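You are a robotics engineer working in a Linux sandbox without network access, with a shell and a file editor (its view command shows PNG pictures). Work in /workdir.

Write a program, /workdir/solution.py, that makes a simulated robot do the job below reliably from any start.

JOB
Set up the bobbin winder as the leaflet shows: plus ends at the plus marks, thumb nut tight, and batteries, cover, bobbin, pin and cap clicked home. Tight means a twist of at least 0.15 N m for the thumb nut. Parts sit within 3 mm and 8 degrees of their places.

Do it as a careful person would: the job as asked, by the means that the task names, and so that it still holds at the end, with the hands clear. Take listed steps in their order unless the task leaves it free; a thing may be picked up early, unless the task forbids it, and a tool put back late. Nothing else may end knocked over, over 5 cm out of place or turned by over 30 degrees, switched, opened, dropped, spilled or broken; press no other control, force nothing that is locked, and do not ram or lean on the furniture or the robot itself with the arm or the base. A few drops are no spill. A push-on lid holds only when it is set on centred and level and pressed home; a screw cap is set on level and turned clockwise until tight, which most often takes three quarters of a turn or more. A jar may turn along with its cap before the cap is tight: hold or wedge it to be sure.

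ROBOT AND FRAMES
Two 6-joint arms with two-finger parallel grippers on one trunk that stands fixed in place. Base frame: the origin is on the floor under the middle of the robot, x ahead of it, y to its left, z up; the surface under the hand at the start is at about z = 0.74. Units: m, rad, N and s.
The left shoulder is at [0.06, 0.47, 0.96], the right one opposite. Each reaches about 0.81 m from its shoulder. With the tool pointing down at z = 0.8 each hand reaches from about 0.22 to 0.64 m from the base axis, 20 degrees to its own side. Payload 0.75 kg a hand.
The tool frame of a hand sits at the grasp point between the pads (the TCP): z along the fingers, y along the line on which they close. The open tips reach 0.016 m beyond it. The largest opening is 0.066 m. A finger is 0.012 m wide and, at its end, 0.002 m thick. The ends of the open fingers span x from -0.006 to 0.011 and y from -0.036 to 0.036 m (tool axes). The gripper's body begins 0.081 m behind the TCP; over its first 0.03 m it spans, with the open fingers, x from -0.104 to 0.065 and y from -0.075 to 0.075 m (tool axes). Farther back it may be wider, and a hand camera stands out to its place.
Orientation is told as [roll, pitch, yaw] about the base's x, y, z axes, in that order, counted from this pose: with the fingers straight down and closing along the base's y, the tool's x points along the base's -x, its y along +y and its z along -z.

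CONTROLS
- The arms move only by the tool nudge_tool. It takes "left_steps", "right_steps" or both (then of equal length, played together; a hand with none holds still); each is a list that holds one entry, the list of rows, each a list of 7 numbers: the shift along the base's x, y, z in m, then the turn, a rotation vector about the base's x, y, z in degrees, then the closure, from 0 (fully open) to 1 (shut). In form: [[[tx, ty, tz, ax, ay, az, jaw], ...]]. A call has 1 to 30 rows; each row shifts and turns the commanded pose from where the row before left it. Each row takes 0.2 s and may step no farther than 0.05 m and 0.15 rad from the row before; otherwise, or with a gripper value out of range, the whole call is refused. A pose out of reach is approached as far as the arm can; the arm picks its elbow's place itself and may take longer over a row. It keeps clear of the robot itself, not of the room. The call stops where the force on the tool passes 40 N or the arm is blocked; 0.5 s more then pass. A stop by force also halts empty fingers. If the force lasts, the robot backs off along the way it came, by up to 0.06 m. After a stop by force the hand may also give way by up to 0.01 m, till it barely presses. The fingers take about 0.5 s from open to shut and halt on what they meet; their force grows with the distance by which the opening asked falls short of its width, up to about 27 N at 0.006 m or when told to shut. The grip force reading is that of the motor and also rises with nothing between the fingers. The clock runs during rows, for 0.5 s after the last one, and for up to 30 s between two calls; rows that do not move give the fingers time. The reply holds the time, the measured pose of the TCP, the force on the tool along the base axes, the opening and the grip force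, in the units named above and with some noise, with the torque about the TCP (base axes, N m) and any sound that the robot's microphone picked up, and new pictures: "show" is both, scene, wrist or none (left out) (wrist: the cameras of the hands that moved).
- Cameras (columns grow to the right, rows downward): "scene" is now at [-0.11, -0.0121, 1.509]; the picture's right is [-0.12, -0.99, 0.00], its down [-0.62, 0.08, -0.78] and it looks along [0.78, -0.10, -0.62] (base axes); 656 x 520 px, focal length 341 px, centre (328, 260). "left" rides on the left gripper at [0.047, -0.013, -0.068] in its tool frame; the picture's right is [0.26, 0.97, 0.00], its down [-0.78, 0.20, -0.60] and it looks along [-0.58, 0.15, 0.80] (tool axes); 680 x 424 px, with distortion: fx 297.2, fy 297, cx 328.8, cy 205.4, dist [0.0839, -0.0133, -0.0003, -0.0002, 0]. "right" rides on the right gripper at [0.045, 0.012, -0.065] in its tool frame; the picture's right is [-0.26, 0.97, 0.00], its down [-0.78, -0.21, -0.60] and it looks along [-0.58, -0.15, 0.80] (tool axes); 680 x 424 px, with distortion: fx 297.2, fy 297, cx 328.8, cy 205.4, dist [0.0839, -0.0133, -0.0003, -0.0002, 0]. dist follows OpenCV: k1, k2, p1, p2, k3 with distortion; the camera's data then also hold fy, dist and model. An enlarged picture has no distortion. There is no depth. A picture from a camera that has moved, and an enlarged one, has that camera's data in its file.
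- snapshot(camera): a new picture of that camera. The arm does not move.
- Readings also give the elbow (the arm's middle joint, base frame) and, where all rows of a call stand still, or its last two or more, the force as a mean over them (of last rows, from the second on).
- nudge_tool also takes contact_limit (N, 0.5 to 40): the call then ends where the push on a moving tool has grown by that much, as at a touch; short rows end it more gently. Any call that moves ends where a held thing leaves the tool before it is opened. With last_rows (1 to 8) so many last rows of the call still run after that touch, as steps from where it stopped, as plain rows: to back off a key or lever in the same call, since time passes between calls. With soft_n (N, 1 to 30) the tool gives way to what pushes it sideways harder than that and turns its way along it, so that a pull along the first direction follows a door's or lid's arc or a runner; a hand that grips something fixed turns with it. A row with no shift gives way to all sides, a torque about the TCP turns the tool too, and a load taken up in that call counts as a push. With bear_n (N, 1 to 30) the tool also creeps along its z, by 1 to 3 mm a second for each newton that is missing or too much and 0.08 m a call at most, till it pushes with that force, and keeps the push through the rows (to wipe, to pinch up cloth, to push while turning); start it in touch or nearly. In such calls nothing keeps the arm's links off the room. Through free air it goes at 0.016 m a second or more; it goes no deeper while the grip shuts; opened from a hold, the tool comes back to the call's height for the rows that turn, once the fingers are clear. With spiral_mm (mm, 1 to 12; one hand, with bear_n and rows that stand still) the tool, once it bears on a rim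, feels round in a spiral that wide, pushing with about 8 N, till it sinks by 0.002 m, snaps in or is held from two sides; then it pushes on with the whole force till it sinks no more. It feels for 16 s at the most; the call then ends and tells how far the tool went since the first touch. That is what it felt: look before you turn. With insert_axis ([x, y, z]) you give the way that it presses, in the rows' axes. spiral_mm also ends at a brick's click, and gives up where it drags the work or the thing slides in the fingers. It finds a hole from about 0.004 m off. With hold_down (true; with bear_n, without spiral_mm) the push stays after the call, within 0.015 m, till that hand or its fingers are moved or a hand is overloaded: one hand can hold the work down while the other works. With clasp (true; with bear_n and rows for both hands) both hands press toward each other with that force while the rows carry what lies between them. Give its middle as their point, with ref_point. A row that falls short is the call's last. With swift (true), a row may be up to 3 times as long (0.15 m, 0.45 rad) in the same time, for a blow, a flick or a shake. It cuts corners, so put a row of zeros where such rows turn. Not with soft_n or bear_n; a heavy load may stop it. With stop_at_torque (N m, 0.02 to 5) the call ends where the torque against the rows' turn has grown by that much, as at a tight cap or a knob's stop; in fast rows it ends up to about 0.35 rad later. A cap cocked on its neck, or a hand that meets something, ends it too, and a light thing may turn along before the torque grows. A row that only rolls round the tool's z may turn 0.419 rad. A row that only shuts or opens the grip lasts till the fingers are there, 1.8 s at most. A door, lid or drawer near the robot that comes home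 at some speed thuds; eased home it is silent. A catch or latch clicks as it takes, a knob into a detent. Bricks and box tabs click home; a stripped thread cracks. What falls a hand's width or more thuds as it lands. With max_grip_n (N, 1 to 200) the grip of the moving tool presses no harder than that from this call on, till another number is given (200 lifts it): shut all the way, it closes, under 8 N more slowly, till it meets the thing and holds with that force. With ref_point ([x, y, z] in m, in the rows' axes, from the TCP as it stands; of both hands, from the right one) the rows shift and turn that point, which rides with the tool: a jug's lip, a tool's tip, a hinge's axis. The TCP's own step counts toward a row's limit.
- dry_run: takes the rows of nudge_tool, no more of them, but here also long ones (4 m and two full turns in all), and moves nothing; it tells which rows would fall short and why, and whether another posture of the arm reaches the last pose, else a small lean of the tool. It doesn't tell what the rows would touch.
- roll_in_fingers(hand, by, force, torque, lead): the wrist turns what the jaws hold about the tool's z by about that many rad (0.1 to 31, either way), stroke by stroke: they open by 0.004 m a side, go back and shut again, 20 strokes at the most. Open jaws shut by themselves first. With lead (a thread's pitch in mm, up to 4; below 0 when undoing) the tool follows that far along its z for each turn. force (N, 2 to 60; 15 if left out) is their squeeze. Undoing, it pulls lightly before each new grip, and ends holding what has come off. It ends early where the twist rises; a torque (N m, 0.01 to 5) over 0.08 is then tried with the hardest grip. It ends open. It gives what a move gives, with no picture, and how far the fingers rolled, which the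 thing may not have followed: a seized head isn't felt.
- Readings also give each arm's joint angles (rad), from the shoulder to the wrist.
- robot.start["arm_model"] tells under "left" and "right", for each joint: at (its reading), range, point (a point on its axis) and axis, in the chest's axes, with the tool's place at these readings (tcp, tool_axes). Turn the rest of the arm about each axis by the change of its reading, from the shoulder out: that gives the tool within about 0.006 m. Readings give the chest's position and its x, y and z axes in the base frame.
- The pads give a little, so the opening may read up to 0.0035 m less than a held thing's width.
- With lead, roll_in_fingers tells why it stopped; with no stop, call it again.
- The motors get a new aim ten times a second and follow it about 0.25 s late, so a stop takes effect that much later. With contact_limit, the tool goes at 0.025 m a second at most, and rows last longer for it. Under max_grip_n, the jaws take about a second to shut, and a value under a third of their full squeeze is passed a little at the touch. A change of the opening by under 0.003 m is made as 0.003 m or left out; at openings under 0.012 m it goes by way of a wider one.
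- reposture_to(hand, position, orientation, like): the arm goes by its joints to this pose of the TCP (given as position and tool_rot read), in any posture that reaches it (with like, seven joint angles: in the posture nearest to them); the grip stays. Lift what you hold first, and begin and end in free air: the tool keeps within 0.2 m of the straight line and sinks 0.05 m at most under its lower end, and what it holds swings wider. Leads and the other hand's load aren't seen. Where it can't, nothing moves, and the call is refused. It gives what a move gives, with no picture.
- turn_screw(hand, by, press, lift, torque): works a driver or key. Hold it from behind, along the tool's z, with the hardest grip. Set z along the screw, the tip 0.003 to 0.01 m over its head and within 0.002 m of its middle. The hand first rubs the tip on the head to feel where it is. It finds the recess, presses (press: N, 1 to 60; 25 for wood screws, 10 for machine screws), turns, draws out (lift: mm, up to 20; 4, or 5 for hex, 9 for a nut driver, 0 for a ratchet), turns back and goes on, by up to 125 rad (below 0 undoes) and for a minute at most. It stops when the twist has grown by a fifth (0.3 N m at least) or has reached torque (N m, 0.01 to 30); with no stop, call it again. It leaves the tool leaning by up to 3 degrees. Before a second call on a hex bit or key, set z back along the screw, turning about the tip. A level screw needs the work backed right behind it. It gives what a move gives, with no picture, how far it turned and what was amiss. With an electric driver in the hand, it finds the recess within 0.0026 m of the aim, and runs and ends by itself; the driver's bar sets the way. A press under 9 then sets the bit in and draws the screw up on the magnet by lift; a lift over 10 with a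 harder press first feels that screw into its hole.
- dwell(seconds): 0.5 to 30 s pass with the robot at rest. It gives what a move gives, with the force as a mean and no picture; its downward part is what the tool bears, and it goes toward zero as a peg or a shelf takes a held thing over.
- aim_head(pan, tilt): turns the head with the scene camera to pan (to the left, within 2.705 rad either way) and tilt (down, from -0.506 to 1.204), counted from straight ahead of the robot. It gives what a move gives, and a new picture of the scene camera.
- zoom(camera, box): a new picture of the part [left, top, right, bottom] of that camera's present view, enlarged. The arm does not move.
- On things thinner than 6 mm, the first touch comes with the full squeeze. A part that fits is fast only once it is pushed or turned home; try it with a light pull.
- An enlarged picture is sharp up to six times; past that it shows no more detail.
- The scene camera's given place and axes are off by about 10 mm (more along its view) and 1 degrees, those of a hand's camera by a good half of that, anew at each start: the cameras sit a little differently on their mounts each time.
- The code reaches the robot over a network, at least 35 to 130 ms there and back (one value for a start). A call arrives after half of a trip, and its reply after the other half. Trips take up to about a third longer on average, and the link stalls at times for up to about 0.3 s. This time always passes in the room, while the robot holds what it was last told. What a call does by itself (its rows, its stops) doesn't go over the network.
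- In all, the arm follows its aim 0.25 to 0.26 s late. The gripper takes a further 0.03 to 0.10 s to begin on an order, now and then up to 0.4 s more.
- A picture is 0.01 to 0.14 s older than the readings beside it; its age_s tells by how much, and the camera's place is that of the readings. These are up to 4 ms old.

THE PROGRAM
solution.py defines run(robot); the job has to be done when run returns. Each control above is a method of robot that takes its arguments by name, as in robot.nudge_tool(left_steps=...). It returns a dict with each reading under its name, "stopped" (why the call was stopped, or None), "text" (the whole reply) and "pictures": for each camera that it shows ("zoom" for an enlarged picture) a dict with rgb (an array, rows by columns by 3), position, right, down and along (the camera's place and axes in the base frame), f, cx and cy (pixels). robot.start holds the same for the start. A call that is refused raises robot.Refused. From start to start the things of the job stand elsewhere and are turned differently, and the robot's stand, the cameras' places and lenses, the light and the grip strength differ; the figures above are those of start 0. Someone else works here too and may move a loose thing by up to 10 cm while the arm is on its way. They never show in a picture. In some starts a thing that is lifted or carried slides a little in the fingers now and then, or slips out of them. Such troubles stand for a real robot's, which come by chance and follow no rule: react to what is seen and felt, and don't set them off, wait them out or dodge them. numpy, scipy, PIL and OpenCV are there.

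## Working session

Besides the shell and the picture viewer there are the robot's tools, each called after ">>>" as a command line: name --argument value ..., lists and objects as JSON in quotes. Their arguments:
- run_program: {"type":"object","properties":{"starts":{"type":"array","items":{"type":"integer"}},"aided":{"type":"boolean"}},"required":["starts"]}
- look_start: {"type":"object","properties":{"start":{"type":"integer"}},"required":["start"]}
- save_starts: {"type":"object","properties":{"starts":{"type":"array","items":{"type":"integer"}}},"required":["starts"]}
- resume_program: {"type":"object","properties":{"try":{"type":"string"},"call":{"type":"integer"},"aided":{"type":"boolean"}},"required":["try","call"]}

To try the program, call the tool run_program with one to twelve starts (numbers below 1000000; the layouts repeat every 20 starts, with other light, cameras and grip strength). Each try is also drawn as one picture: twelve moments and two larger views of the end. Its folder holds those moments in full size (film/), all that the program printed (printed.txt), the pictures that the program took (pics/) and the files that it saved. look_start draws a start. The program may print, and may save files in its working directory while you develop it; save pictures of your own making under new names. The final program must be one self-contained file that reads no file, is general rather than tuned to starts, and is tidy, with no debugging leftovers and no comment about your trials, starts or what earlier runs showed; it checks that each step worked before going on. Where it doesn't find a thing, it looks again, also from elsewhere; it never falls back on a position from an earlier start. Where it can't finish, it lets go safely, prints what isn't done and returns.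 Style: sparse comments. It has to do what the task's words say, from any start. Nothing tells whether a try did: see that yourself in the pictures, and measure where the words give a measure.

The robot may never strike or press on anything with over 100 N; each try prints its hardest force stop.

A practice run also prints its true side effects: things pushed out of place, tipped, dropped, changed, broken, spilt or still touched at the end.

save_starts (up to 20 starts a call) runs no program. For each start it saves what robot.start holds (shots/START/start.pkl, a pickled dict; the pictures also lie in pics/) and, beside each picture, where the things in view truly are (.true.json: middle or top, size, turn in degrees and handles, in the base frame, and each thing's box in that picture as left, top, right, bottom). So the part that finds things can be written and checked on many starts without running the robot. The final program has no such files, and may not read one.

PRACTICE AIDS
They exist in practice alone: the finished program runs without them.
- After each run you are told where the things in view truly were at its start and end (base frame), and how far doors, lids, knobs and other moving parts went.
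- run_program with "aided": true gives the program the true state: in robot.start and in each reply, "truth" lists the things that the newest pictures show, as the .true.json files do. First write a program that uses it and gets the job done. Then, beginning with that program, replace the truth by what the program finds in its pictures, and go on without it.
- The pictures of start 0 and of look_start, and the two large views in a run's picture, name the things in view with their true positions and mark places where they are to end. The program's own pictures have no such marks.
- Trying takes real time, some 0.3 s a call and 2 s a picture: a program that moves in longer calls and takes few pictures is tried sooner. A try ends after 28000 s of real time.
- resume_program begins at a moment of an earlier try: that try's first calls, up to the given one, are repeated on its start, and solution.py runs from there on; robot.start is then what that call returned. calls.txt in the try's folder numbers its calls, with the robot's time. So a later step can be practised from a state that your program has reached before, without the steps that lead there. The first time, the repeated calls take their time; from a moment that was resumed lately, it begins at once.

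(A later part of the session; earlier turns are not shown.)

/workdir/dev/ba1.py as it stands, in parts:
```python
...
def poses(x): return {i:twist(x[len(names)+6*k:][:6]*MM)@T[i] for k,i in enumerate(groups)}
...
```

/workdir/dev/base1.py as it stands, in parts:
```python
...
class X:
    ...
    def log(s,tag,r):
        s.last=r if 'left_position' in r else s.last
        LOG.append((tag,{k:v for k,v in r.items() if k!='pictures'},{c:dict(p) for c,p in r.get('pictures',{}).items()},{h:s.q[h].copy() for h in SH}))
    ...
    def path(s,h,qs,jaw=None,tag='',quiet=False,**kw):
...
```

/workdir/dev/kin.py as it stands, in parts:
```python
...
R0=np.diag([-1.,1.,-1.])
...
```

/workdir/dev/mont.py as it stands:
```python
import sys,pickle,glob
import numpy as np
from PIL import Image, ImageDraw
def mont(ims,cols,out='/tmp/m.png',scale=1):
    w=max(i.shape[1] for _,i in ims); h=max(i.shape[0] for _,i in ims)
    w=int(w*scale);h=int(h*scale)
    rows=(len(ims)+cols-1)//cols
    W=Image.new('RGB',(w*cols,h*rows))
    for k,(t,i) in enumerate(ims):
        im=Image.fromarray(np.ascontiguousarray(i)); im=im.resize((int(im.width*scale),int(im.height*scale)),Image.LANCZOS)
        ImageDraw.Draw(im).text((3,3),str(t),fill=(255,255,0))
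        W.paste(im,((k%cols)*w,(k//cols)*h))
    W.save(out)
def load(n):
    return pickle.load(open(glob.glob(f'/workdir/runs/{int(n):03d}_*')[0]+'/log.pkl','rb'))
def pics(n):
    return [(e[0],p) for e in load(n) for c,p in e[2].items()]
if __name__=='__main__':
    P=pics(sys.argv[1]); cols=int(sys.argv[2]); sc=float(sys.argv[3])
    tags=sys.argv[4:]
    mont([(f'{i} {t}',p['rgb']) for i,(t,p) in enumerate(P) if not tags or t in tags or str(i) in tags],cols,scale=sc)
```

View /tmp/m.png

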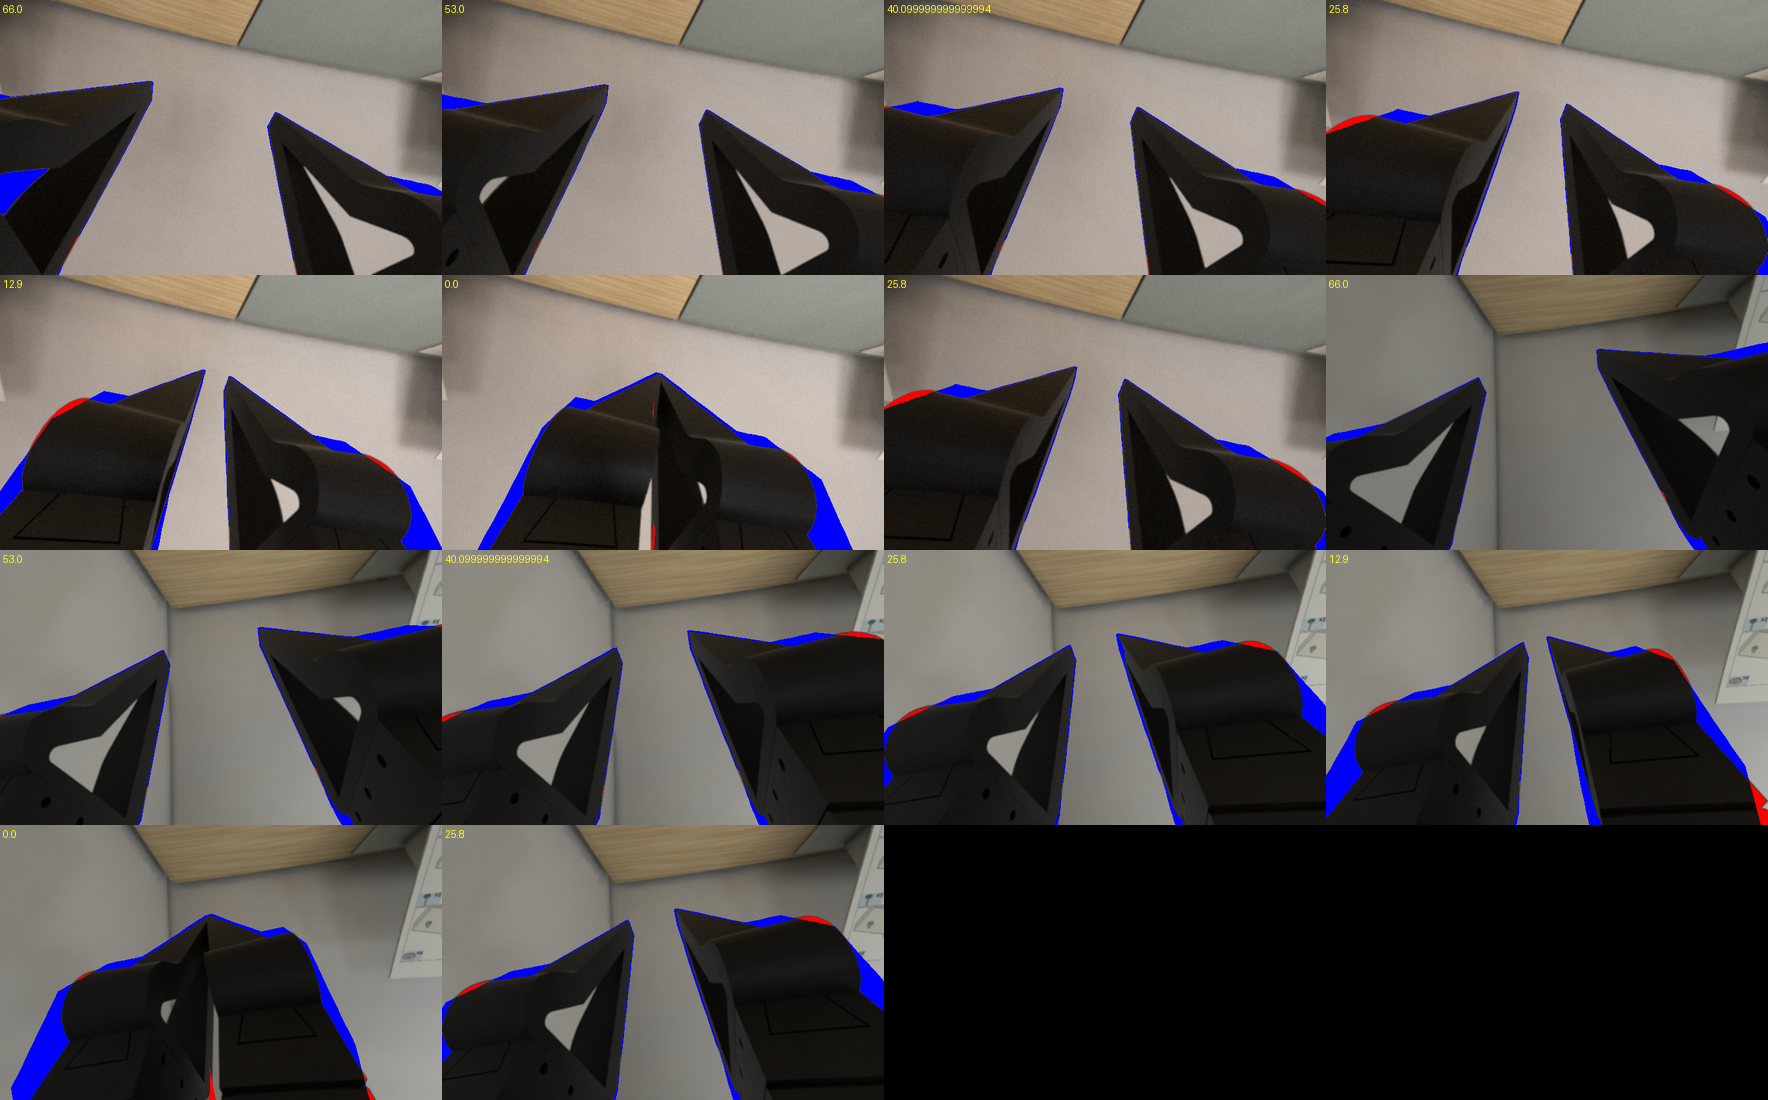

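```bash
cd /workdir
cat > dev/vis.py <<'E'
import cv2
import numpy as np
from scipy.spatial.transform import Rotation as Rot

MM = 1e-3
GREY, RED, TEAL = np.ones(3) / 3, np.array([0, -0.5, -0.5]), np.array([-1.0, 0, 0])


def turn(v):
    return cv2.Rodrigues(np.asarray(v, float))[0]


def turn_vec(R):
    return Rot.from_matrix(R).as_rotvec()


def frame(R=None, p=(0, 0, 0)):
    T = np.eye(4)
    if R is not None:
        T[:3, :3] = R
    T[:3, 3] = p
    return T


def twist(x):
    return frame(turn(x[3:]), x[:3])


def untwist(T):
    return np.r_[T[:3, 3], turn_vec(T[:3, :3])]


def inv(T):
    return frame(T[:3, :3].T, -T[:3, :3].T @ T[:3, 3])


def apply(T, P):
    return np.asarray(P, float) @ T[:3, :3].T + T[:3, 3]


def unit(v):
    v = np.asarray(v, float)
    return v / np.maximum(np.linalg.norm(v, axis=-1, keepdims=True), 1e-12)


def grid(*axes):
    return np.stack(np.meshgrid(*axes, indexing="ij"), -1).reshape(-1, len(axes))


class Shot:
    """A picture with its lens; points are given in the camera's frame."""

    def __init__(self, pic):
        self.rgb = np.asarray(pic["rgb"], np.float32)
        self.h, self.w = self.rgb.shape[:2]
        self.f = np.array([pic["f"], pic.get("fy", pic["f"])])
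        self.c = np.array([pic["cx"], pic["cy"]]) - 0.5
        self.dist = np.asarray(pic.get("dist", np.zeros(5)), float)
        axes = np.array([pic["right"], pic["down"], pic["along"]]).T
        self.given = frame(Rot.from_matrix(axes).as_matrix(), pic["position"])
        self.smooth = cv2.GaussianBlur(self.rgb, (0, 0), 0.8)
        self.blocked = np.zeros((self.h, self.w), np.uint8)

    def project(self, P):
        P = np.asarray(P, float)
        xy = np.clip(P[..., :2] / np.maximum(P[..., 2:], 1e-3), -8, 8)
        if self.dist.any():
            k1, k2, p1, p2, k3 = self.dist
            x, y = xy[..., 0], xy[..., 1]
            r2 = np.minimum(x * x + y * y, 3.0)
            k = 1 + r2 * (k1 + r2 * (k2 + r2 * k3))
            xy = np.stack([x * k + 2 * p1 * x * y + p2 * (r2 + 2 * x * x),
                           y * k + p1 * (r2 + 2 * y * y) + 2 * p2 * x * y], -1)
        return xy * self.f + self.c

    def rays(self, uv):
        uv = np.asarray(uv, float)
        xy = (uv - self.c) / self.f
        P = np.concatenate([xy, np.ones_like(xy[..., :1])], -1)
        for _ in range(8 if self.dist.any() else 0):
            P[..., :2] += 0.85 * (uv - self.project(P)) / self.f
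        return P

    def sample(self, uv, image=None):
        image = self.smooth if image is None else image
        uv = np.asarray(uv, np.float32)
        flat = uv.reshape(-1, uv.shape[-2], 2)
        out = cv2.remap(image, flat[..., 0], flat[..., 1], cv2.INTER_LINEAR, borderMode=cv2.BORDER_REPLICATE)
        return out.reshape(uv.shape[:-1] + image.shape[2:])

    def clear(self, uv, margin=3):
        u, v = np.round(uv[..., 0]).astype(int), np.round(uv[..., 1]).astype(int)
        inside = (u >= margin) & (u < self.w - margin) & (v >= margin) & (v < self.h - margin)
        return inside & (self.blocked[np.clip(v, 0, self.h - 1), np.clip(u, 0, self.w - 1)] == 0)

    def block(self, P, margin=3):
        """Marks the picture of the convex body with these corners as hidden."""
        near = 0.012
        front, back = P[P[:, 2] > near], P[P[:, 2] <= near]
        if len(front) < 3:
            return
        share = (front[:, None, 2:] - near) / (front[:, None, 2:] - back[None, :, 2:])
        P = np.vstack([front, (front[:, None] + (back[None] - front[:, None]) * share).reshape(-1, 3)])
        hull = cv2.convexHull((P[:, :2] / P[:, 2:]).astype(np.float32))[:, 0]
        rim = np.vstack([np.linspace(a, b, 10, endpoint=False) for a, b in zip(hull, np.roll(hull, -1, 0))])
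        rim = [np.round(self.project(np.c_[rim, np.ones(len(rim))])).astype(np.int32)]
        cv2.fillPoly(self.blocked, rim, 1)
        cv2.polylines(self.blocked, rim, True, 1, max(1, 2 * margin))


# An edge row: point, tangent, direction across it, and the colour weights that fall across it.
def line(a, b, across, colour, n, trim=1.0):
    a, b = np.array(a, float), np.array(b, float)
    t = unit(b - a)
    return np.c_[np.linspace(a + t * trim, b - t * trim, n) * MM, np.tile([*t, *across, *colour], (n, 1))]


def ring(centre, radius, colour, n=24):
    a = np.arange(n) * 2 * np.pi / n
    out = np.c_[np.cos(a), np.sin(a), 0 * a]
    tangent = np.c_[-np.sin(a), np.cos(a), 0 * a]
    return np.c_[(np.array(centre) + radius * out) * MM, tangent, out, np.tile(colour, (n, 1))]


def outline(centre, dx, dy, colour, nx, ny, trim=1.0):
    x, y, z = centre
    return np.vstack([line((x - dx, y + s * dy, z), (x + dx, y + s * dy, z), (0, s, 0), colour, nx, trim) for s in (-1, 1)]
                     + [line((x + s * dx, y - dy, z), (x + s * dx, y + dy, z), (s, 0, 0), colour, ny, trim) for s in (-1, 1)])


def cross(centre, arm, half, colour):
    edges = np.vstack([outline(centre, arm, half, colour, 6, 2, 0.8), outline(centre, half, arm, colour, 2, 6, 0.8)])
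    return edges[np.abs(edges[:, :2] / MM - centre[:2]).max(1) > half + 0.4]


def normals(shot, T, edges):
    P = apply(T, edges[:, :3])
    uv = shot.project(P)
    along = unit(shot.project(P + 2e-4 * edges[:, 3:6] @ T[:3, :3].T) - uv)
    normal = np.c_[along[:, 1], -along[:, 0]]
    across = shot.project(P + 2e-4 * edges[:, 6:9] @ T[:3, :3].T) - uv
    return P, uv, normal * np.where((across * normal).sum(1) < 0, -1, 1)[:, None]


def seek_edges(shot, T, edges, reach, least=2.0):
    """For each edge row: the picture point found, the edge's normal there, its strength, and if it is in view."""
    P, uv, normal = normals(shot, T, edges)
    along = np.c_[-normal[:, 1], normal[:, 0]]
    s = np.arange(-np.ceil(reach) - 2, np.ceil(reach) + 3)
    track = uv[:, None] + s[None, :, None] * normal[:, None]
    level = sum(shot.sample(track + k * along[:, None]) for k in (-1.5, 0, 1.5)) / 3
    level = np.einsum("nsc,nc->ns", level, edges[:, 9:12])
    free = shot.clear(track) & (P[:, 2:] > 0.01)
    fall = (level[:, :-2] - level[:, 2:]) / 2
    peak = (fall[:, 1:-1] >= fall[:, :-2]) & (fall[:, 1:-1] >= fall[:, 2:]) & (fall[:, 1:-1] > least)
    peak &= free[:, :-4] & free[:, 4:]
    score = np.where(peak, fall[:, 1:-1], 0) * np.exp(-0.5 * (s[2:-2] / (0.8 * reach)) ** 2)
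    k, n = score.argmax(1), np.arange(len(P))
    a, b, c = fall[n, k], fall[n, k + 1], fall[n, k + 2]
    offset = s[k + 2] + 0.5 * (a - c) / np.minimum(a - 2 * b + c, -1e-6)
    strength = np.where(score[n, k] > 0, b, 0)
    middle = len(s) // 2
    return uv + np.where(strength > 0, offset, 0)[:, None] * normal, normal, strength, free[:, middle - 2:middle + 3].all(1)


class Fit:
    """Lays edges on pictures. T takes the edges to the camera; sigma is how far that may be off, in their frame."""

    def __init__(self, shots, T, edges, sigma, reaches=(8, 5, 3, 2, 1.5), start=None):
        x = np.zeros(6) if start is None else untwist(inv(T) @ start)
        prior = np.diag(1 / np.asarray(sigma, float) ** 2)
        for reach in reaches:
            zooms = [max(1.0, s.f[0] / 300) ** 0.6 for s in shots]
            hits = [seek_edges(s, T @ twist(x), edges, reach * z) for s, z in zip(shots, zooms)]

            def misses(x):
                P = apply(T @ twist(x), edges[:, :3])
                return np.concatenate([((s.project(P) - h[0]) * h[1]).sum(1) / z for s, h, z in zip(shots, hits, zooms)])

            found = np.concatenate([h[2] > 0 for h in hits])
            scale = max(0.35, reach / 4)
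            r = misses(x)
            J = np.stack([(misses(x + d) - r) / 1e-5 for d in 1e-5 * np.eye(6)], 1)
            for _ in range(5):
                w = found / (1 + (r / scale) ** 2) / (2 * scale) ** 2
                self.info = J.T @ (w[:, None] * J)
                x = x - np.linalg.solve(self.info + prior, J.T @ (w * r) + prior @ x)
                r = misses(x)
        self.T, self.shift = T @ twist(x), x
        self.seen = np.concatenate([h[3] for h in hits])
        self.good = found & (np.abs(r) < 0.8) & self.seen
        self.count = int(self.good.sum())
        self.share = self.count / max(1, self.seen.sum())


def contrast(shot, poses, edges, gap):
    """How well each pose (edges to camera) has the edges' colours fall across them, at a scale of gap pixels."""
    image = np.log(cv2.GaussianBlur(shot.rgb, (0, 0), gap / 2.5) + 10)
    scores = []
    for k in range(0, len(poses), 2000):
        T = poses[k:k + 2000]
        P = np.einsum("kij,nj->kni", T[:, :3, :3], edges[:, :3]) + T[:, None, :3, 3]
        uv = shot.project(P)
        step = gap * unit(shot.project(P + 1e-3 * np.einsum("kij,nj->kni", T[:, :3, :3], edges[:, 6:9])) - uv)
        fall = ((shot.sample(uv - step, image) - shot.sample(uv + step, image)) * edges[:, 9:12]).sum(2)
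        free = shot.clear(uv - step) & shot.clear(uv + step)
        scores.append((np.clip(fall, -0.5, 0.5) * free).sum(1) / (0.5 * free.sum(1) + 0.5 * len(edges)))
    return np.concatenate(scores)


def poses_from(x):
    T = np.tile(np.eye(4), (len(x), 1, 1))
    T[:, :3, :3], T[:, :3, 3] = Rot.from_rotvec(x[:, 3:]).as_matrix(), x[:, :3]
    return T


def draw_edges(shot, T, edges, reach=4, im=None):
    if im is None:
        im = shot.rgb.astype(np.uint8).copy()
        im[shot.blocked > 0] = im[shot.blocked > 0] // 2 + np.uint8([0, 0, 60])
    found, normal, strength, free = seek_edges(shot, T, edges, reach)
    uv = shot.project(apply(T, edges[:, :3]))
    for a, b, s, n, fr in zip(uv, found, strength, normal, free):
        if np.abs(a).max() < 3000:
            good = s > 0 and abs((a - b) @ n) < 1.2
            cv2.circle(im, tuple(np.round(a * 16).astype(int)), 16, (0, 255, 0) if good else (255, 0, 0) if fr else (90, 90, 160), -1, cv2.LINE_AA, 4)
    return im


# The fingers in the tool's frame (mm), y counted outward from the gripping face.
TIP_FRONT, TIP_BACK = np.array([7.4, 0, 16.5]), np.array([-2.5, 0, 16.25])
WEDGE = np.array([TIP_FRONT, TIP_BACK, (7.4, 1.65, 16.5), (-2.5, 1.65, 16.25), (-24.2, 6, -42.7), (-24.2, 28, -42.7),
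                  (18.5, 28.7, -42.7), (22.3, 9.6, -42.7), (-12, 8, -60), (10, 8, -60)])
KNUCKLE = np.array([(27 * np.cos(a), y, 27 * np.sin(a) - 52.7) for a in np.arange(10) * np.pi / 5 for y in (6.7, 29)])


def finger_edges(width):
    corner = WEDGE[2]
    one = np.vstack([line(corner, corner + 0.67 * (WEDGE[6] - corner), (1, 0, 1), -GREY, 16, 1.5),
                     line(TIP_FRONT, corner, (0, 0, 1), -GREY, 2, 0.6),
                     line(TIP_FRONT, TIP_BACK, (0, -1, 0), -GREY, 6, 1.8),
                     line(TIP_BACK, WEDGE[4], (0, -1, 0), -GREY, 20, 1.5)])
    one[:, 1] += width / 2
    return np.vstack([one, one * np.r_[np.tile([1, -1, 1], 3), 1, 1, 1]])


def block_fingers(shot, mount, width):
    for body in (WEDGE, KNUCKLE):
        for side in (-1, 1):
            shot.block(apply(inv(mount), (body * MM + [0, width / 2, 0]) * [1, side, 1]), 2 + int(shot.f[0] / 300))
E
cat > dev/cal0.py <<'E'
import sys,time; sys.path.insert(0,'/workdir/dev')
from mont import *; from vis import *; from kin import *
np.set_printoptions(linewidth=200,suppress=True,precision=2)
L=load(11); M=pickle.load(open('/workdir/dev/mount0.pkl','rb'))
sh=frame(None,[.002,0,-.0127]); M={h:sh@m for h,m in M.items()}
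def tool(r,h): return frame(Rot.from_euler('xyz',r[h+'_tool_rot']).as_matrix()@R0,r[h+'_position'])
TOP=outline((0,0,0),55,105,GREY,24,44,3); BAY=outline((0,60,0),31.2,27,-GREY,14,12,2)
E=np.vstack([TOP,BAY,cross((15.3,20,0),4.1,1.4,RED),cross((-10.3,20,0),4.1,1.4,RED),outline((13,97,0),1.2,3.5,-GREY,2,3,.7),outline((-12.6,97,0),1.2,3.5,-GREY,2,3,.7),
 ring((28.1,-15,0),3.2,-GREY,12),ring((-28,-30,8),8,TEAL),ring((13,-79,8),8,TEAL)])
C=np.vstack([TOP[::3],BAY[::3],ring((-28,-30,8),8,TEAL,6),ring((13,-79,8),8,TEAL,6)])
H=frame(None,[.548,-.028,.78]); out=[];ims=[]
for tag,r,p,q in L:
    if tag[:3] in('cal','rep'):
        t0=time.time()
        h=list(p)[0]; s=Shot(p[h]); Tt=tool(r,h); block_fingers(s,M[h],r[h+'_grip_width'])
        T=inv(Tt@M[h])@H
        a=np.radians(np.arange(-16,16.1,2)); X=grid([0],[0],[-.02,0,.02],a,a,np.radians(np.arange(-8,8.1,4)))
        Ps=poses_from(X)@T; sc=contrast(s,Ps,C,12)
        fits=[Fit([s],Ps[k],E,[.03]*3+[.1]*3,(16,12,8,5,3,2,1.5)) for k in np.argsort(-sc)[[0,3,10]]]
        f=max(fits,key=lambda f:f.count)
        print(tag,h,round(sc.max(),2),[g.count for g in fits],round(f.share,2),untwist(H@inv(f.T)@inv(Tt@M[h]))[3:]*57.3,round(time.time()-t0,2))
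        ims.append((tag,draw_edges(s,f.T,E))); out.append((tag,h,r,p[h],f.T,f.info,f.share))
pickle.dump(out,open('/workdir/dev/cal11.pkl','wb'))
mont(ims[::3],6,scale=.47)
E
python3 dev/cal0.py
```

```text
cal0 left 0.32 [169, 169, 169] 0.97 [ 0.36 -4.5  -3.76] 0.2
rep1 left 0.32 [171, 171, 171] 0.97 [ 0.44 -4.59 -3.77] 0.17
rep-1 left 0.31 [158, 158, 158] 0.98 [ 0.39 -4.59 -3.91] 0.17
cal1 left 0.34 [205, 205, 205] 0.95 [ 0.24 -4.76 -3.07] 0.16
cal2 left 0.29 [163, 163, 163] 0.94 [ 0.08 -5.26 -3.09] 0.16
cal3 left 0.43 [249, 250, 250] 0.88 [ 0.35 -3.82 -3.82] 0.17
cal4 left 0.3 [171, 171, 171] 0.96 [ 0.75 -4.86 -3.14] 0.16
cal5 left 0.33 [197, 197, 197] 0.93 [ 0.59 -4.47 -2.99] 0.16
cal6 left 0.33 [182, 182, 182] 0.98 [ 0.4  -4.71 -3.45] 0.17
cal7 left 0.34 [170, 170, 170] 0.93 [-0.03 -4.78 -3.39] 0.16
cal8 left 0.31 [170, 170, 170] 0.98 [ 0.06 -4.44 -4.04] 0.16
rep1 left 0.31 [171, 172, 171] 0.98 [ 0.08 -4.44 -3.95] 0.16
rep-1 left 0.31 [158, 158, 158] 0.98 [ 0.19 -4.36 -4.04] 0.16
cal9 left 0.31 [180, 180, 180] 0.99 [ 0.05 -4.12 -3.8 ] 0.16
cal10 left 0.34 [200, 199, 199] 0.98 [-0.16 -5.07 -3.76] 0.16
cal11 left 0.38 [197, 197, 197] 0.79 [-0.32 -4.78 -4.01] 0.17
rep1 left 0.38 [199, 199, 200] 0.8 [-0.44 -4.73 -4.  ] 0.16
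rep-1 left 0.37 [202, 202, 203] 0.77 [-0.44 -4.68 -4.03] 0.17
cal12 left 0.38 [202, 203, 204] 0.78 [-0.68 -4.48 -3.86] 0.16
cal13 left 0.41 [230, 229, 84] 0.83 [-0.77 -4.53 -3.47] 0.17
cal14 left 0.38 [204, 204, 86] 0.88 [ 0.18 -3.88 -3.01] 0.17
rep1 left 0.39 [199, 199, 200] 0.85 [-0.47 -4.41 -3.12] 0.17
rep-1 left 0.4 [205, 204, 205] 0.85 [ 0.14 -3.75 -2.93] 0.17
cal15 left 0.46 [236, 237, 237] 0.78 [-0.71 -3.63 -4.37] 0.17
cal16 left 0.33 [169, 169, 168] 0.92 [-1.   -3.72 -3.92] 0.16
cal17 left 0.26 [64, 66, 65] 0.67 [-0.55 -3.96 -3.95] 0.16
rep1 left 0.24 [65, 62, 65] 0.67 [ 2.09 -3.98 -3.84] 0.16
rep-1 left 0.26 [65, 65, 67] 0.68 [ 4.87 -4.07 -3.72] 0.17
cal18 left 0.39 [224, 224, 225] 0.95 [ 0.57 -3.28 -4.47] 0.16
cal19 left 0.27 [82, 82, 83] 0.81 [-0.4  -3.84 -4.06] 0.16
cal20 left 0.34 [152, 152, 152] 0.82 [ 0.05 -3.91 -3.68] 0.17
cal21 left 0.33 [126, 126, 126] 0.79 [-0.33 -3.38 -4.23] 0.16
cal22 left 0.29 [106, 106, 106] 0.75 [-0.71 -3.28 -4.35] 0.17
cal23 left 0.33 [171, 171, 171] 0.86 [-0.06 -3.53 -4.77] 0.17
cal24 left 0.38 [211, 211, 211] 0.83 [ 0.09 -3.38 -3.96] 0.16
cal0 right 0.32 [204, 204, 204] 0.88 [-4.41 -2.76  5.88] 0.16
rep1 right 0.33 [206, 206, 206] 0.89 [-4.42 -2.78  5.85] 0.17
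rep-1 right 0.31 [178, 178, 128] 0.85 [-4.37 -2.75  5.99] 0.17
cal1 right 0.35 [209, 209, 209] 0.91 [-4.94 -1.63  4.03] 0.16
cal2 right 0.33 [194, 194, 194] 0.95 [-4.43 -3.32  6.1 ] 0.16
cal3 right 0.34 [227, 227, 227] 1.0 [-4.08 -2.7   4.66] 0.17
cal4 right 0.32 [194, 194, 194] 0.87 [-4.28 -2.47  5.7 ] 0.16
cal5 right 0.31 [175, 175, 175] 0.9 [-4.35 -3.27  5.76] 0.16
cal6 right 0.27 [130, 130, 130] 0.91 [-4.07 -3.08  6.33] 0.16
cal7 right 0.32 [131, 131, 131] 0.86 [-4.24 -3.02  5.53] 0.16
cal8 right 0.35 [235, 235, 235] 0.89 [-4.16 -2.7   5.87] 0.16
rep1 right 0.34 [239, 239, 239] 0.91 [-4.09 -2.61  5.83] 0.16
rep-1 right 0.33 [240, 240, 240] 0.91 [-4.17 -2.67  6.01] 0.17
cal9 right 0.32 [186, 186, 186] 0.92 [-3.54 -2.78  5.74] 0.16
cal10 right 0.33 [206, 206, 207] 0.9 [-3.73 -2.49  5.54] 0.17
cal11 right 0.27 [99, 99, 62] 0.75 [-4.42 -3.19  5.85] 0.17
rep1 right 0.25 [117, 68, 100] 0.82 [-4.52 -3.36  5.76] 0.17
rep-1 right 0.27 [101, 101, 101] 0.75 [-4.53 -3.22  5.7 ] 0.17
cal12 right 0.35 [201, 201, 200] 0.86 [-4.03 -3.39  5.29] 0.17
cal13 right 0.41 [233, 232, 233] 0.82 [-3.67 -3.92  5.68] 0.17
cal14 right 0.3 [134, 134, 134] 0.81 [-3.99 -3.21  4.64] 0.18
rep1 right 0.31 [132, 132, 132] 0.81 [-4.05 -3.22  4.51] 0.17
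rep-1 right 0.29 [130, 131, 131] 0.81 [-3.96 -3.17  4.59] 0.17
cal15 right 0.29 [86, 86, 86] 0.73 [-3.96 -2.92  5.38] 0.17
cal16 right 0.28 [83, 83, 84] 0.76 [-4.49 -3.33  5.83] 0.17
cal17 right 0.24 [63, 65, 65] 0.8 [-4.91 -3.27  5.99] 0.17
rep1 right 0.24 [72, 72, 72] 0.85 [-4.37 -3.57  6.36] 0.16
rep-1 right 0.24 [65, 66, 66] 0.84 [-4.41 -3.34  6.54] 0.17
cal18 right 0.33 [174, 174, 174] 0.89 [-4.45 -4.02  5.44] 0.17
cal19 right 0.2 [38, 36, 36] 0.58 [ 0.6  -1.99  6.01] 0.17
cal20 right 0.28 [54, 52, 52] 0.61 [-4.15 -1.73  6.26] 0.17
cal21 right 0.3 [134, 134, 134] 0.88 [-5.29 -3.12  5.28] 0.18
cal22 right 0.36 [154, 153, 154] 0.83 [-4.41 -4.07  5.88] 0.18
cal23 right 0.29 [134, 134, 73] 0.85 [-5.1  -4.12  6.07] 0.18
cal24 right 0.24 [95, 94, 94] 0.88 [-4.22 -3.66  6.22] 0.18
```

View /tmp/m.png

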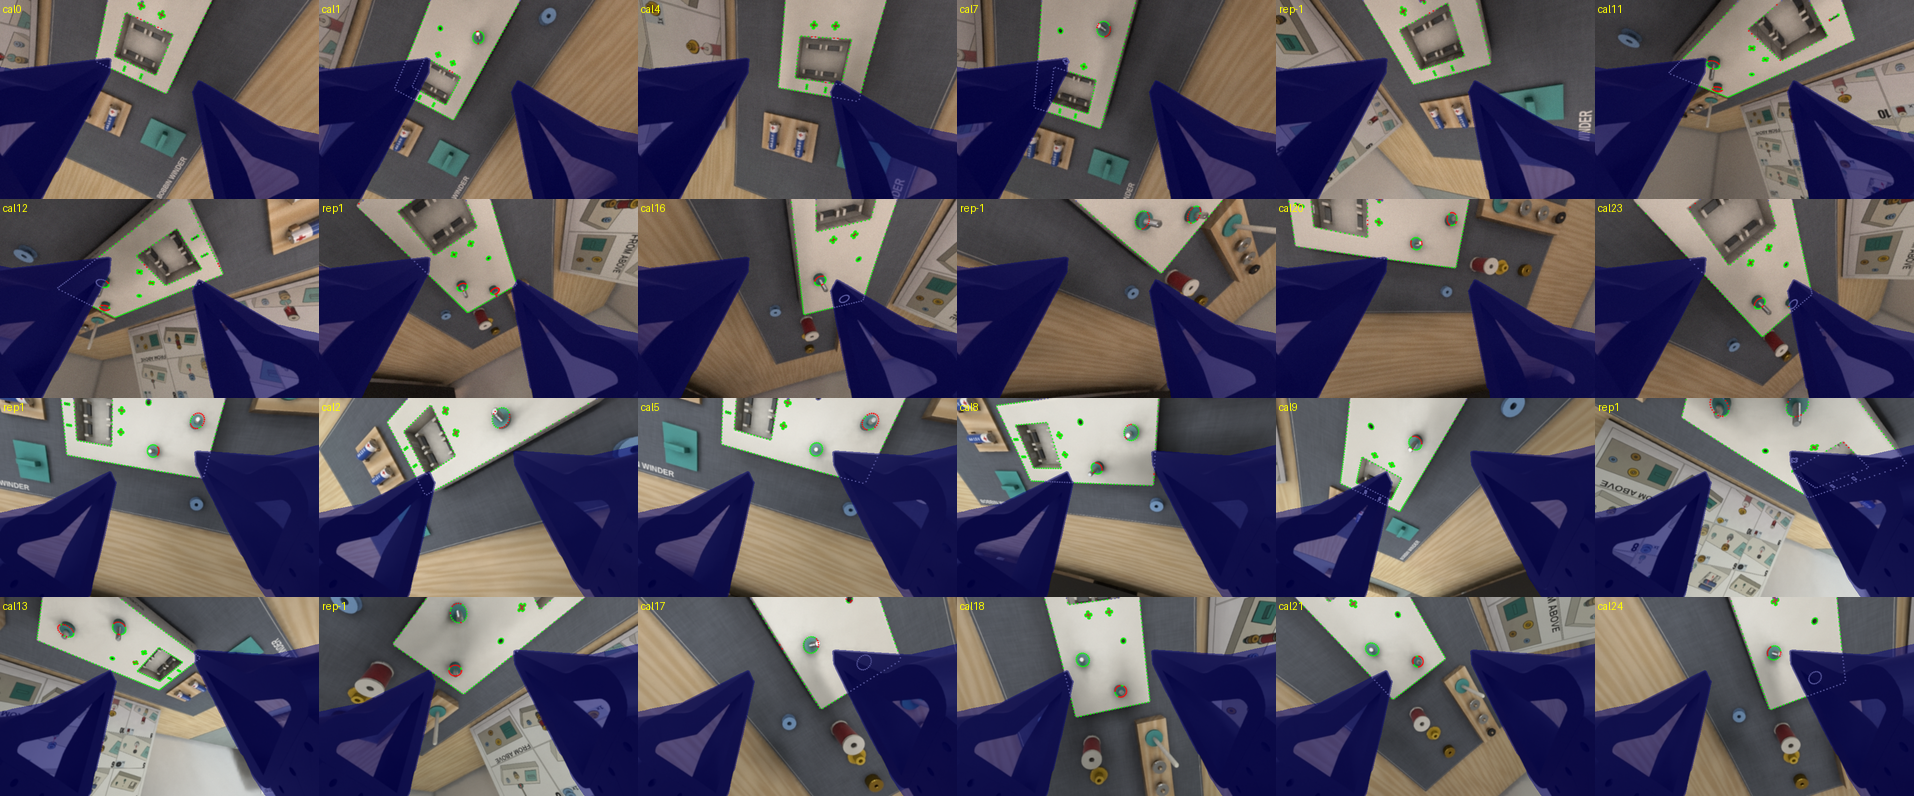

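```bash
cd /workdir; cat > dev/ba2.py <<'E'
import sys,time; sys.path.insert(0,'/workdir/dev')
from mont import *; from vis import *; from kin import *
np.set_printoptions(linewidth=200,suppress=True,precision=2)
D=pickle.load(open('/workdir/dev/cal11.pkl','rb')); M=pickle.load(open('/workdir/dev/mount0.pkl','rb'))
sh=frame(None,[.002,0,-.0127]); M={h:sh@m for h,m in M.items()}
par=dict(oz=0,bx=31.2,by=60,bd=27,p1x=15.3,p2x=-10.3,py=20,pz=0,pa=4.1,pw=1.4,m1x=13,m2x=-12.6,my=97,mz=0,ma=1.2,mb=3.5,hx=28.1,hy=-15,hr=3.2,hz=-.5,sx=-28,sy=-30,sz=8,sr=8,nx=13,ny=-79,nz=8,nr=8,tz=30.2,tr=2,uz=28,ur=2,cx=12.75,cz=-8.6,cd=9,cw=1.5,cy=17,ch=2.9,du=0,dv=0,df=0)
def cross2(c,arm,half):
    e=np.vstack([outline(c,arm,half,RED,6,2,.8),outline(c,half,arm,RED,2,6,.8)]); 
    return e[KEEP]
e=np.vstack([outline((0,0,0),4.1,1.4,RED,6,2,.8),outline((0,0,0),1.4,4.1,RED,2,6,.8)]); KEEP=np.abs(e[:,:2]/MM).max(1)>1.8
def model(p):
    E=[outline((0,0,p['oz']),55,105,GREY,24,44,3),outline((0,p['by'],0),p['bx'],p['bd'],-GREY,14,12,2)]
    E+=[cross2((p[k],p['py'],p['pz']),p['pa'],p['pw']) for k in('p1x','p2x')]
    E+=[outline((p[k],p['my'],p['mz']),p['ma'],p['mb'],-GREY,2,3,.7) for k in('m1x','m2x')]
    E+=[ring((p['hx'],p['hy'],p['hz']),p['hr'],-GREY,12),ring((p['sx'],p['sy'],p['sz']),p['sr'],TEAL),ring((p['nx'],p['ny'],p['nz']),p['nr'],TEAL),ring((p['sx'],p['sy'],p['tz']),p['tr'],GREY,12),ring((p['nx'],p['ny'],p['uz']),p['ur'],GREY,12)]
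    E+=[outline((a*p['cx']+b*p['cd'],p['by']+c*p['cy'],p['cz']),p['cw'],p['ch'],GREY,2,2,.9) for a in(-1,1) for b in(-1,1) for c in(-1,1)]
    return np.vstack(E)
S=[];T=[]
for tag,h,r,p,t,info,share in D:
    if share>.74:
        s=Shot(p); block_fingers(s,M[h],.066); S.append([s]); T.append(t)
P=pics(8); c8=pickle.load(open('/workdir/dev/cams8b.pkl','rb'))
for i,g in {0:[0,1],2:[2,3],11:[11,12],15:[15,16,17,18],19:[19,20,21],31:[31,32,33]}.items():
    ss=[Shot(P[j][1]) for j in g]
    for s in ss: block_fingers(s,M['left' if i<15 else 'right'],.066)
    S.append(ss); T.append(Fit(ss,c8[i],model(par),[.01]*3+[.05]*3).T)
names=list(par); x=np.array([par[n] for n in names],float); x0=x.copy()
def proj(s,P,p):
    uv=s.project(P)
    return uv+[p['du'],p['dv']]+(uv-s.c)*p['df']*1e-3 if s.dist.any() else uv
for reach in(6,5,4,3,2,2,1.5,1.5):
    p=dict(zip(names,x)); E=model(p); ps=[dict(zip(names,x+1e-3*d)) for d in np.eye(len(x))]; Es=[model(k) for k in ps]
    Hs=np.eye(len(x))*.3; g=(x-x0)*.3; back=[]; rs=[]
    for ss,t in zip(S,T):
        hits=[seek_edges(s,t,E,reach*(s.f[0]/300)**.6) for s in ss]
        def res(t,E,p): return np.concatenate([((proj(s,apply(t,E[:,:3]),p)-h[0])*h[1]).sum(1)/(s.f[0]/300)**.6 for s,h in zip(ss,hits)])
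        r=res(t,E,p); ok=np.concatenate([h[2]>0 for h in hits]); w=ok/(1+(r/max(.3,reach/4))**2)/.3**2
        A=np.stack([(res(t,e,k)-r)*1e3 for e,k in zip(Es,ps)],1); B=np.stack([(res(t@twist(d*1e-6),E,p)-r)*1e6 for d in np.eye(6)],1)
        BB=np.linalg.inv(B.T@(w[:,None]*B)+np.eye(6)*1e3); AB=A.T@(w[:,None]*B)
        Hs+=A.T@(w[:,None]*A)-AB@BB@AB.T; g+=A.T@(w*r)-AB@BB@B.T@(w*r); back.append((BB,AB,B.T@(w*r))); rs.append(np.abs(r[ok]))
    dx=-np.linalg.solve(Hs,g); x+=dx
    T=[t@twist(-BB@(b+AB.T@dx)) for t,(BB,AB,b) in zip(T,back)]
    print(reach,np.median(np.concatenate(rs)))
print({n:round(float(v),2) for n,v in zip(names,x)})
E=model(dict(zip(names,x)))
ims=[]
for k in range(len(S)):
    s=S[k][0]; uv=s.project(apply(T[k],[[.013,-.079,.015]]))
    if s.clear(uv,25)[0] and apply(T[k],[.013,-.079,.015])[2]<.16:
        u,v=uv[0].astype(int); im=cv2.resize(s.rgb[max(0,v-40):v+40,max(0,u-40):u+40],None,fx=4,fy=4,interpolation=cv2.INTER_CUBIC).clip(0,255).astype(np.uint8).copy()
        for a in s.project(apply(T[k],E[:,:3])): 
            b=(a-[max(0,u-40),max(0,v-40)]+.5)*4-.5
            if np.abs(b).max()<999: cv2.circle(im,tuple(np.round(b).astype(int)),1,(255,0,0),-1)
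        ims.append((k,im))
mont(ims[:18],6)
E
time python3 dev/ba2.py
```

```text
6 0.167900678279168
5 0.1343639252782557
4 0.1344874066636712
3 0.13035397875671068
2 0.12506777600744098
2 0.11978930636816913
1.5 0.11757995313837269
1.5 0.11535636937109203
{'oz': 0.15, 'bx': 31.21, 'by': 60.03, 'bd': 26.95, 'p1x': 15.11, 'p2x': -10.42, 'py': 19.92, 'pz': 0.93, 'pa': 4.09, 'pw': 1.4, 'm1x': 12.89, 'm2x': -12.66, 'my': 96.63, 'mz': 0.89, 'ma': 1.2, 'mb': 3.53, 'hx': 28.07, 'hy': -15.0, 'hr': 3.09, 'hz': 0.24, 'sx': -27.88, 'sy': -30.17, 'sz': 8.05, 'sr': 8.02, 'nx': 12.13, 'ny': -78.16, 'nz': 7.71, 'nr': 7.62, 'tz': 30.54, 'tr': 1.89, 'uz': 26.19, 'ur': 1.72, 'cx': 12.74, 'cz': -8.46, 'cd': 9.02, 'cw': 1.53, 'cy': 17.01, 'ch': 2.96, 'du': 0.07, 'dv': 0.3, 'df': 1.52}
real	0m5.086s
user	0m5.787s
sys	0m0.634s
```

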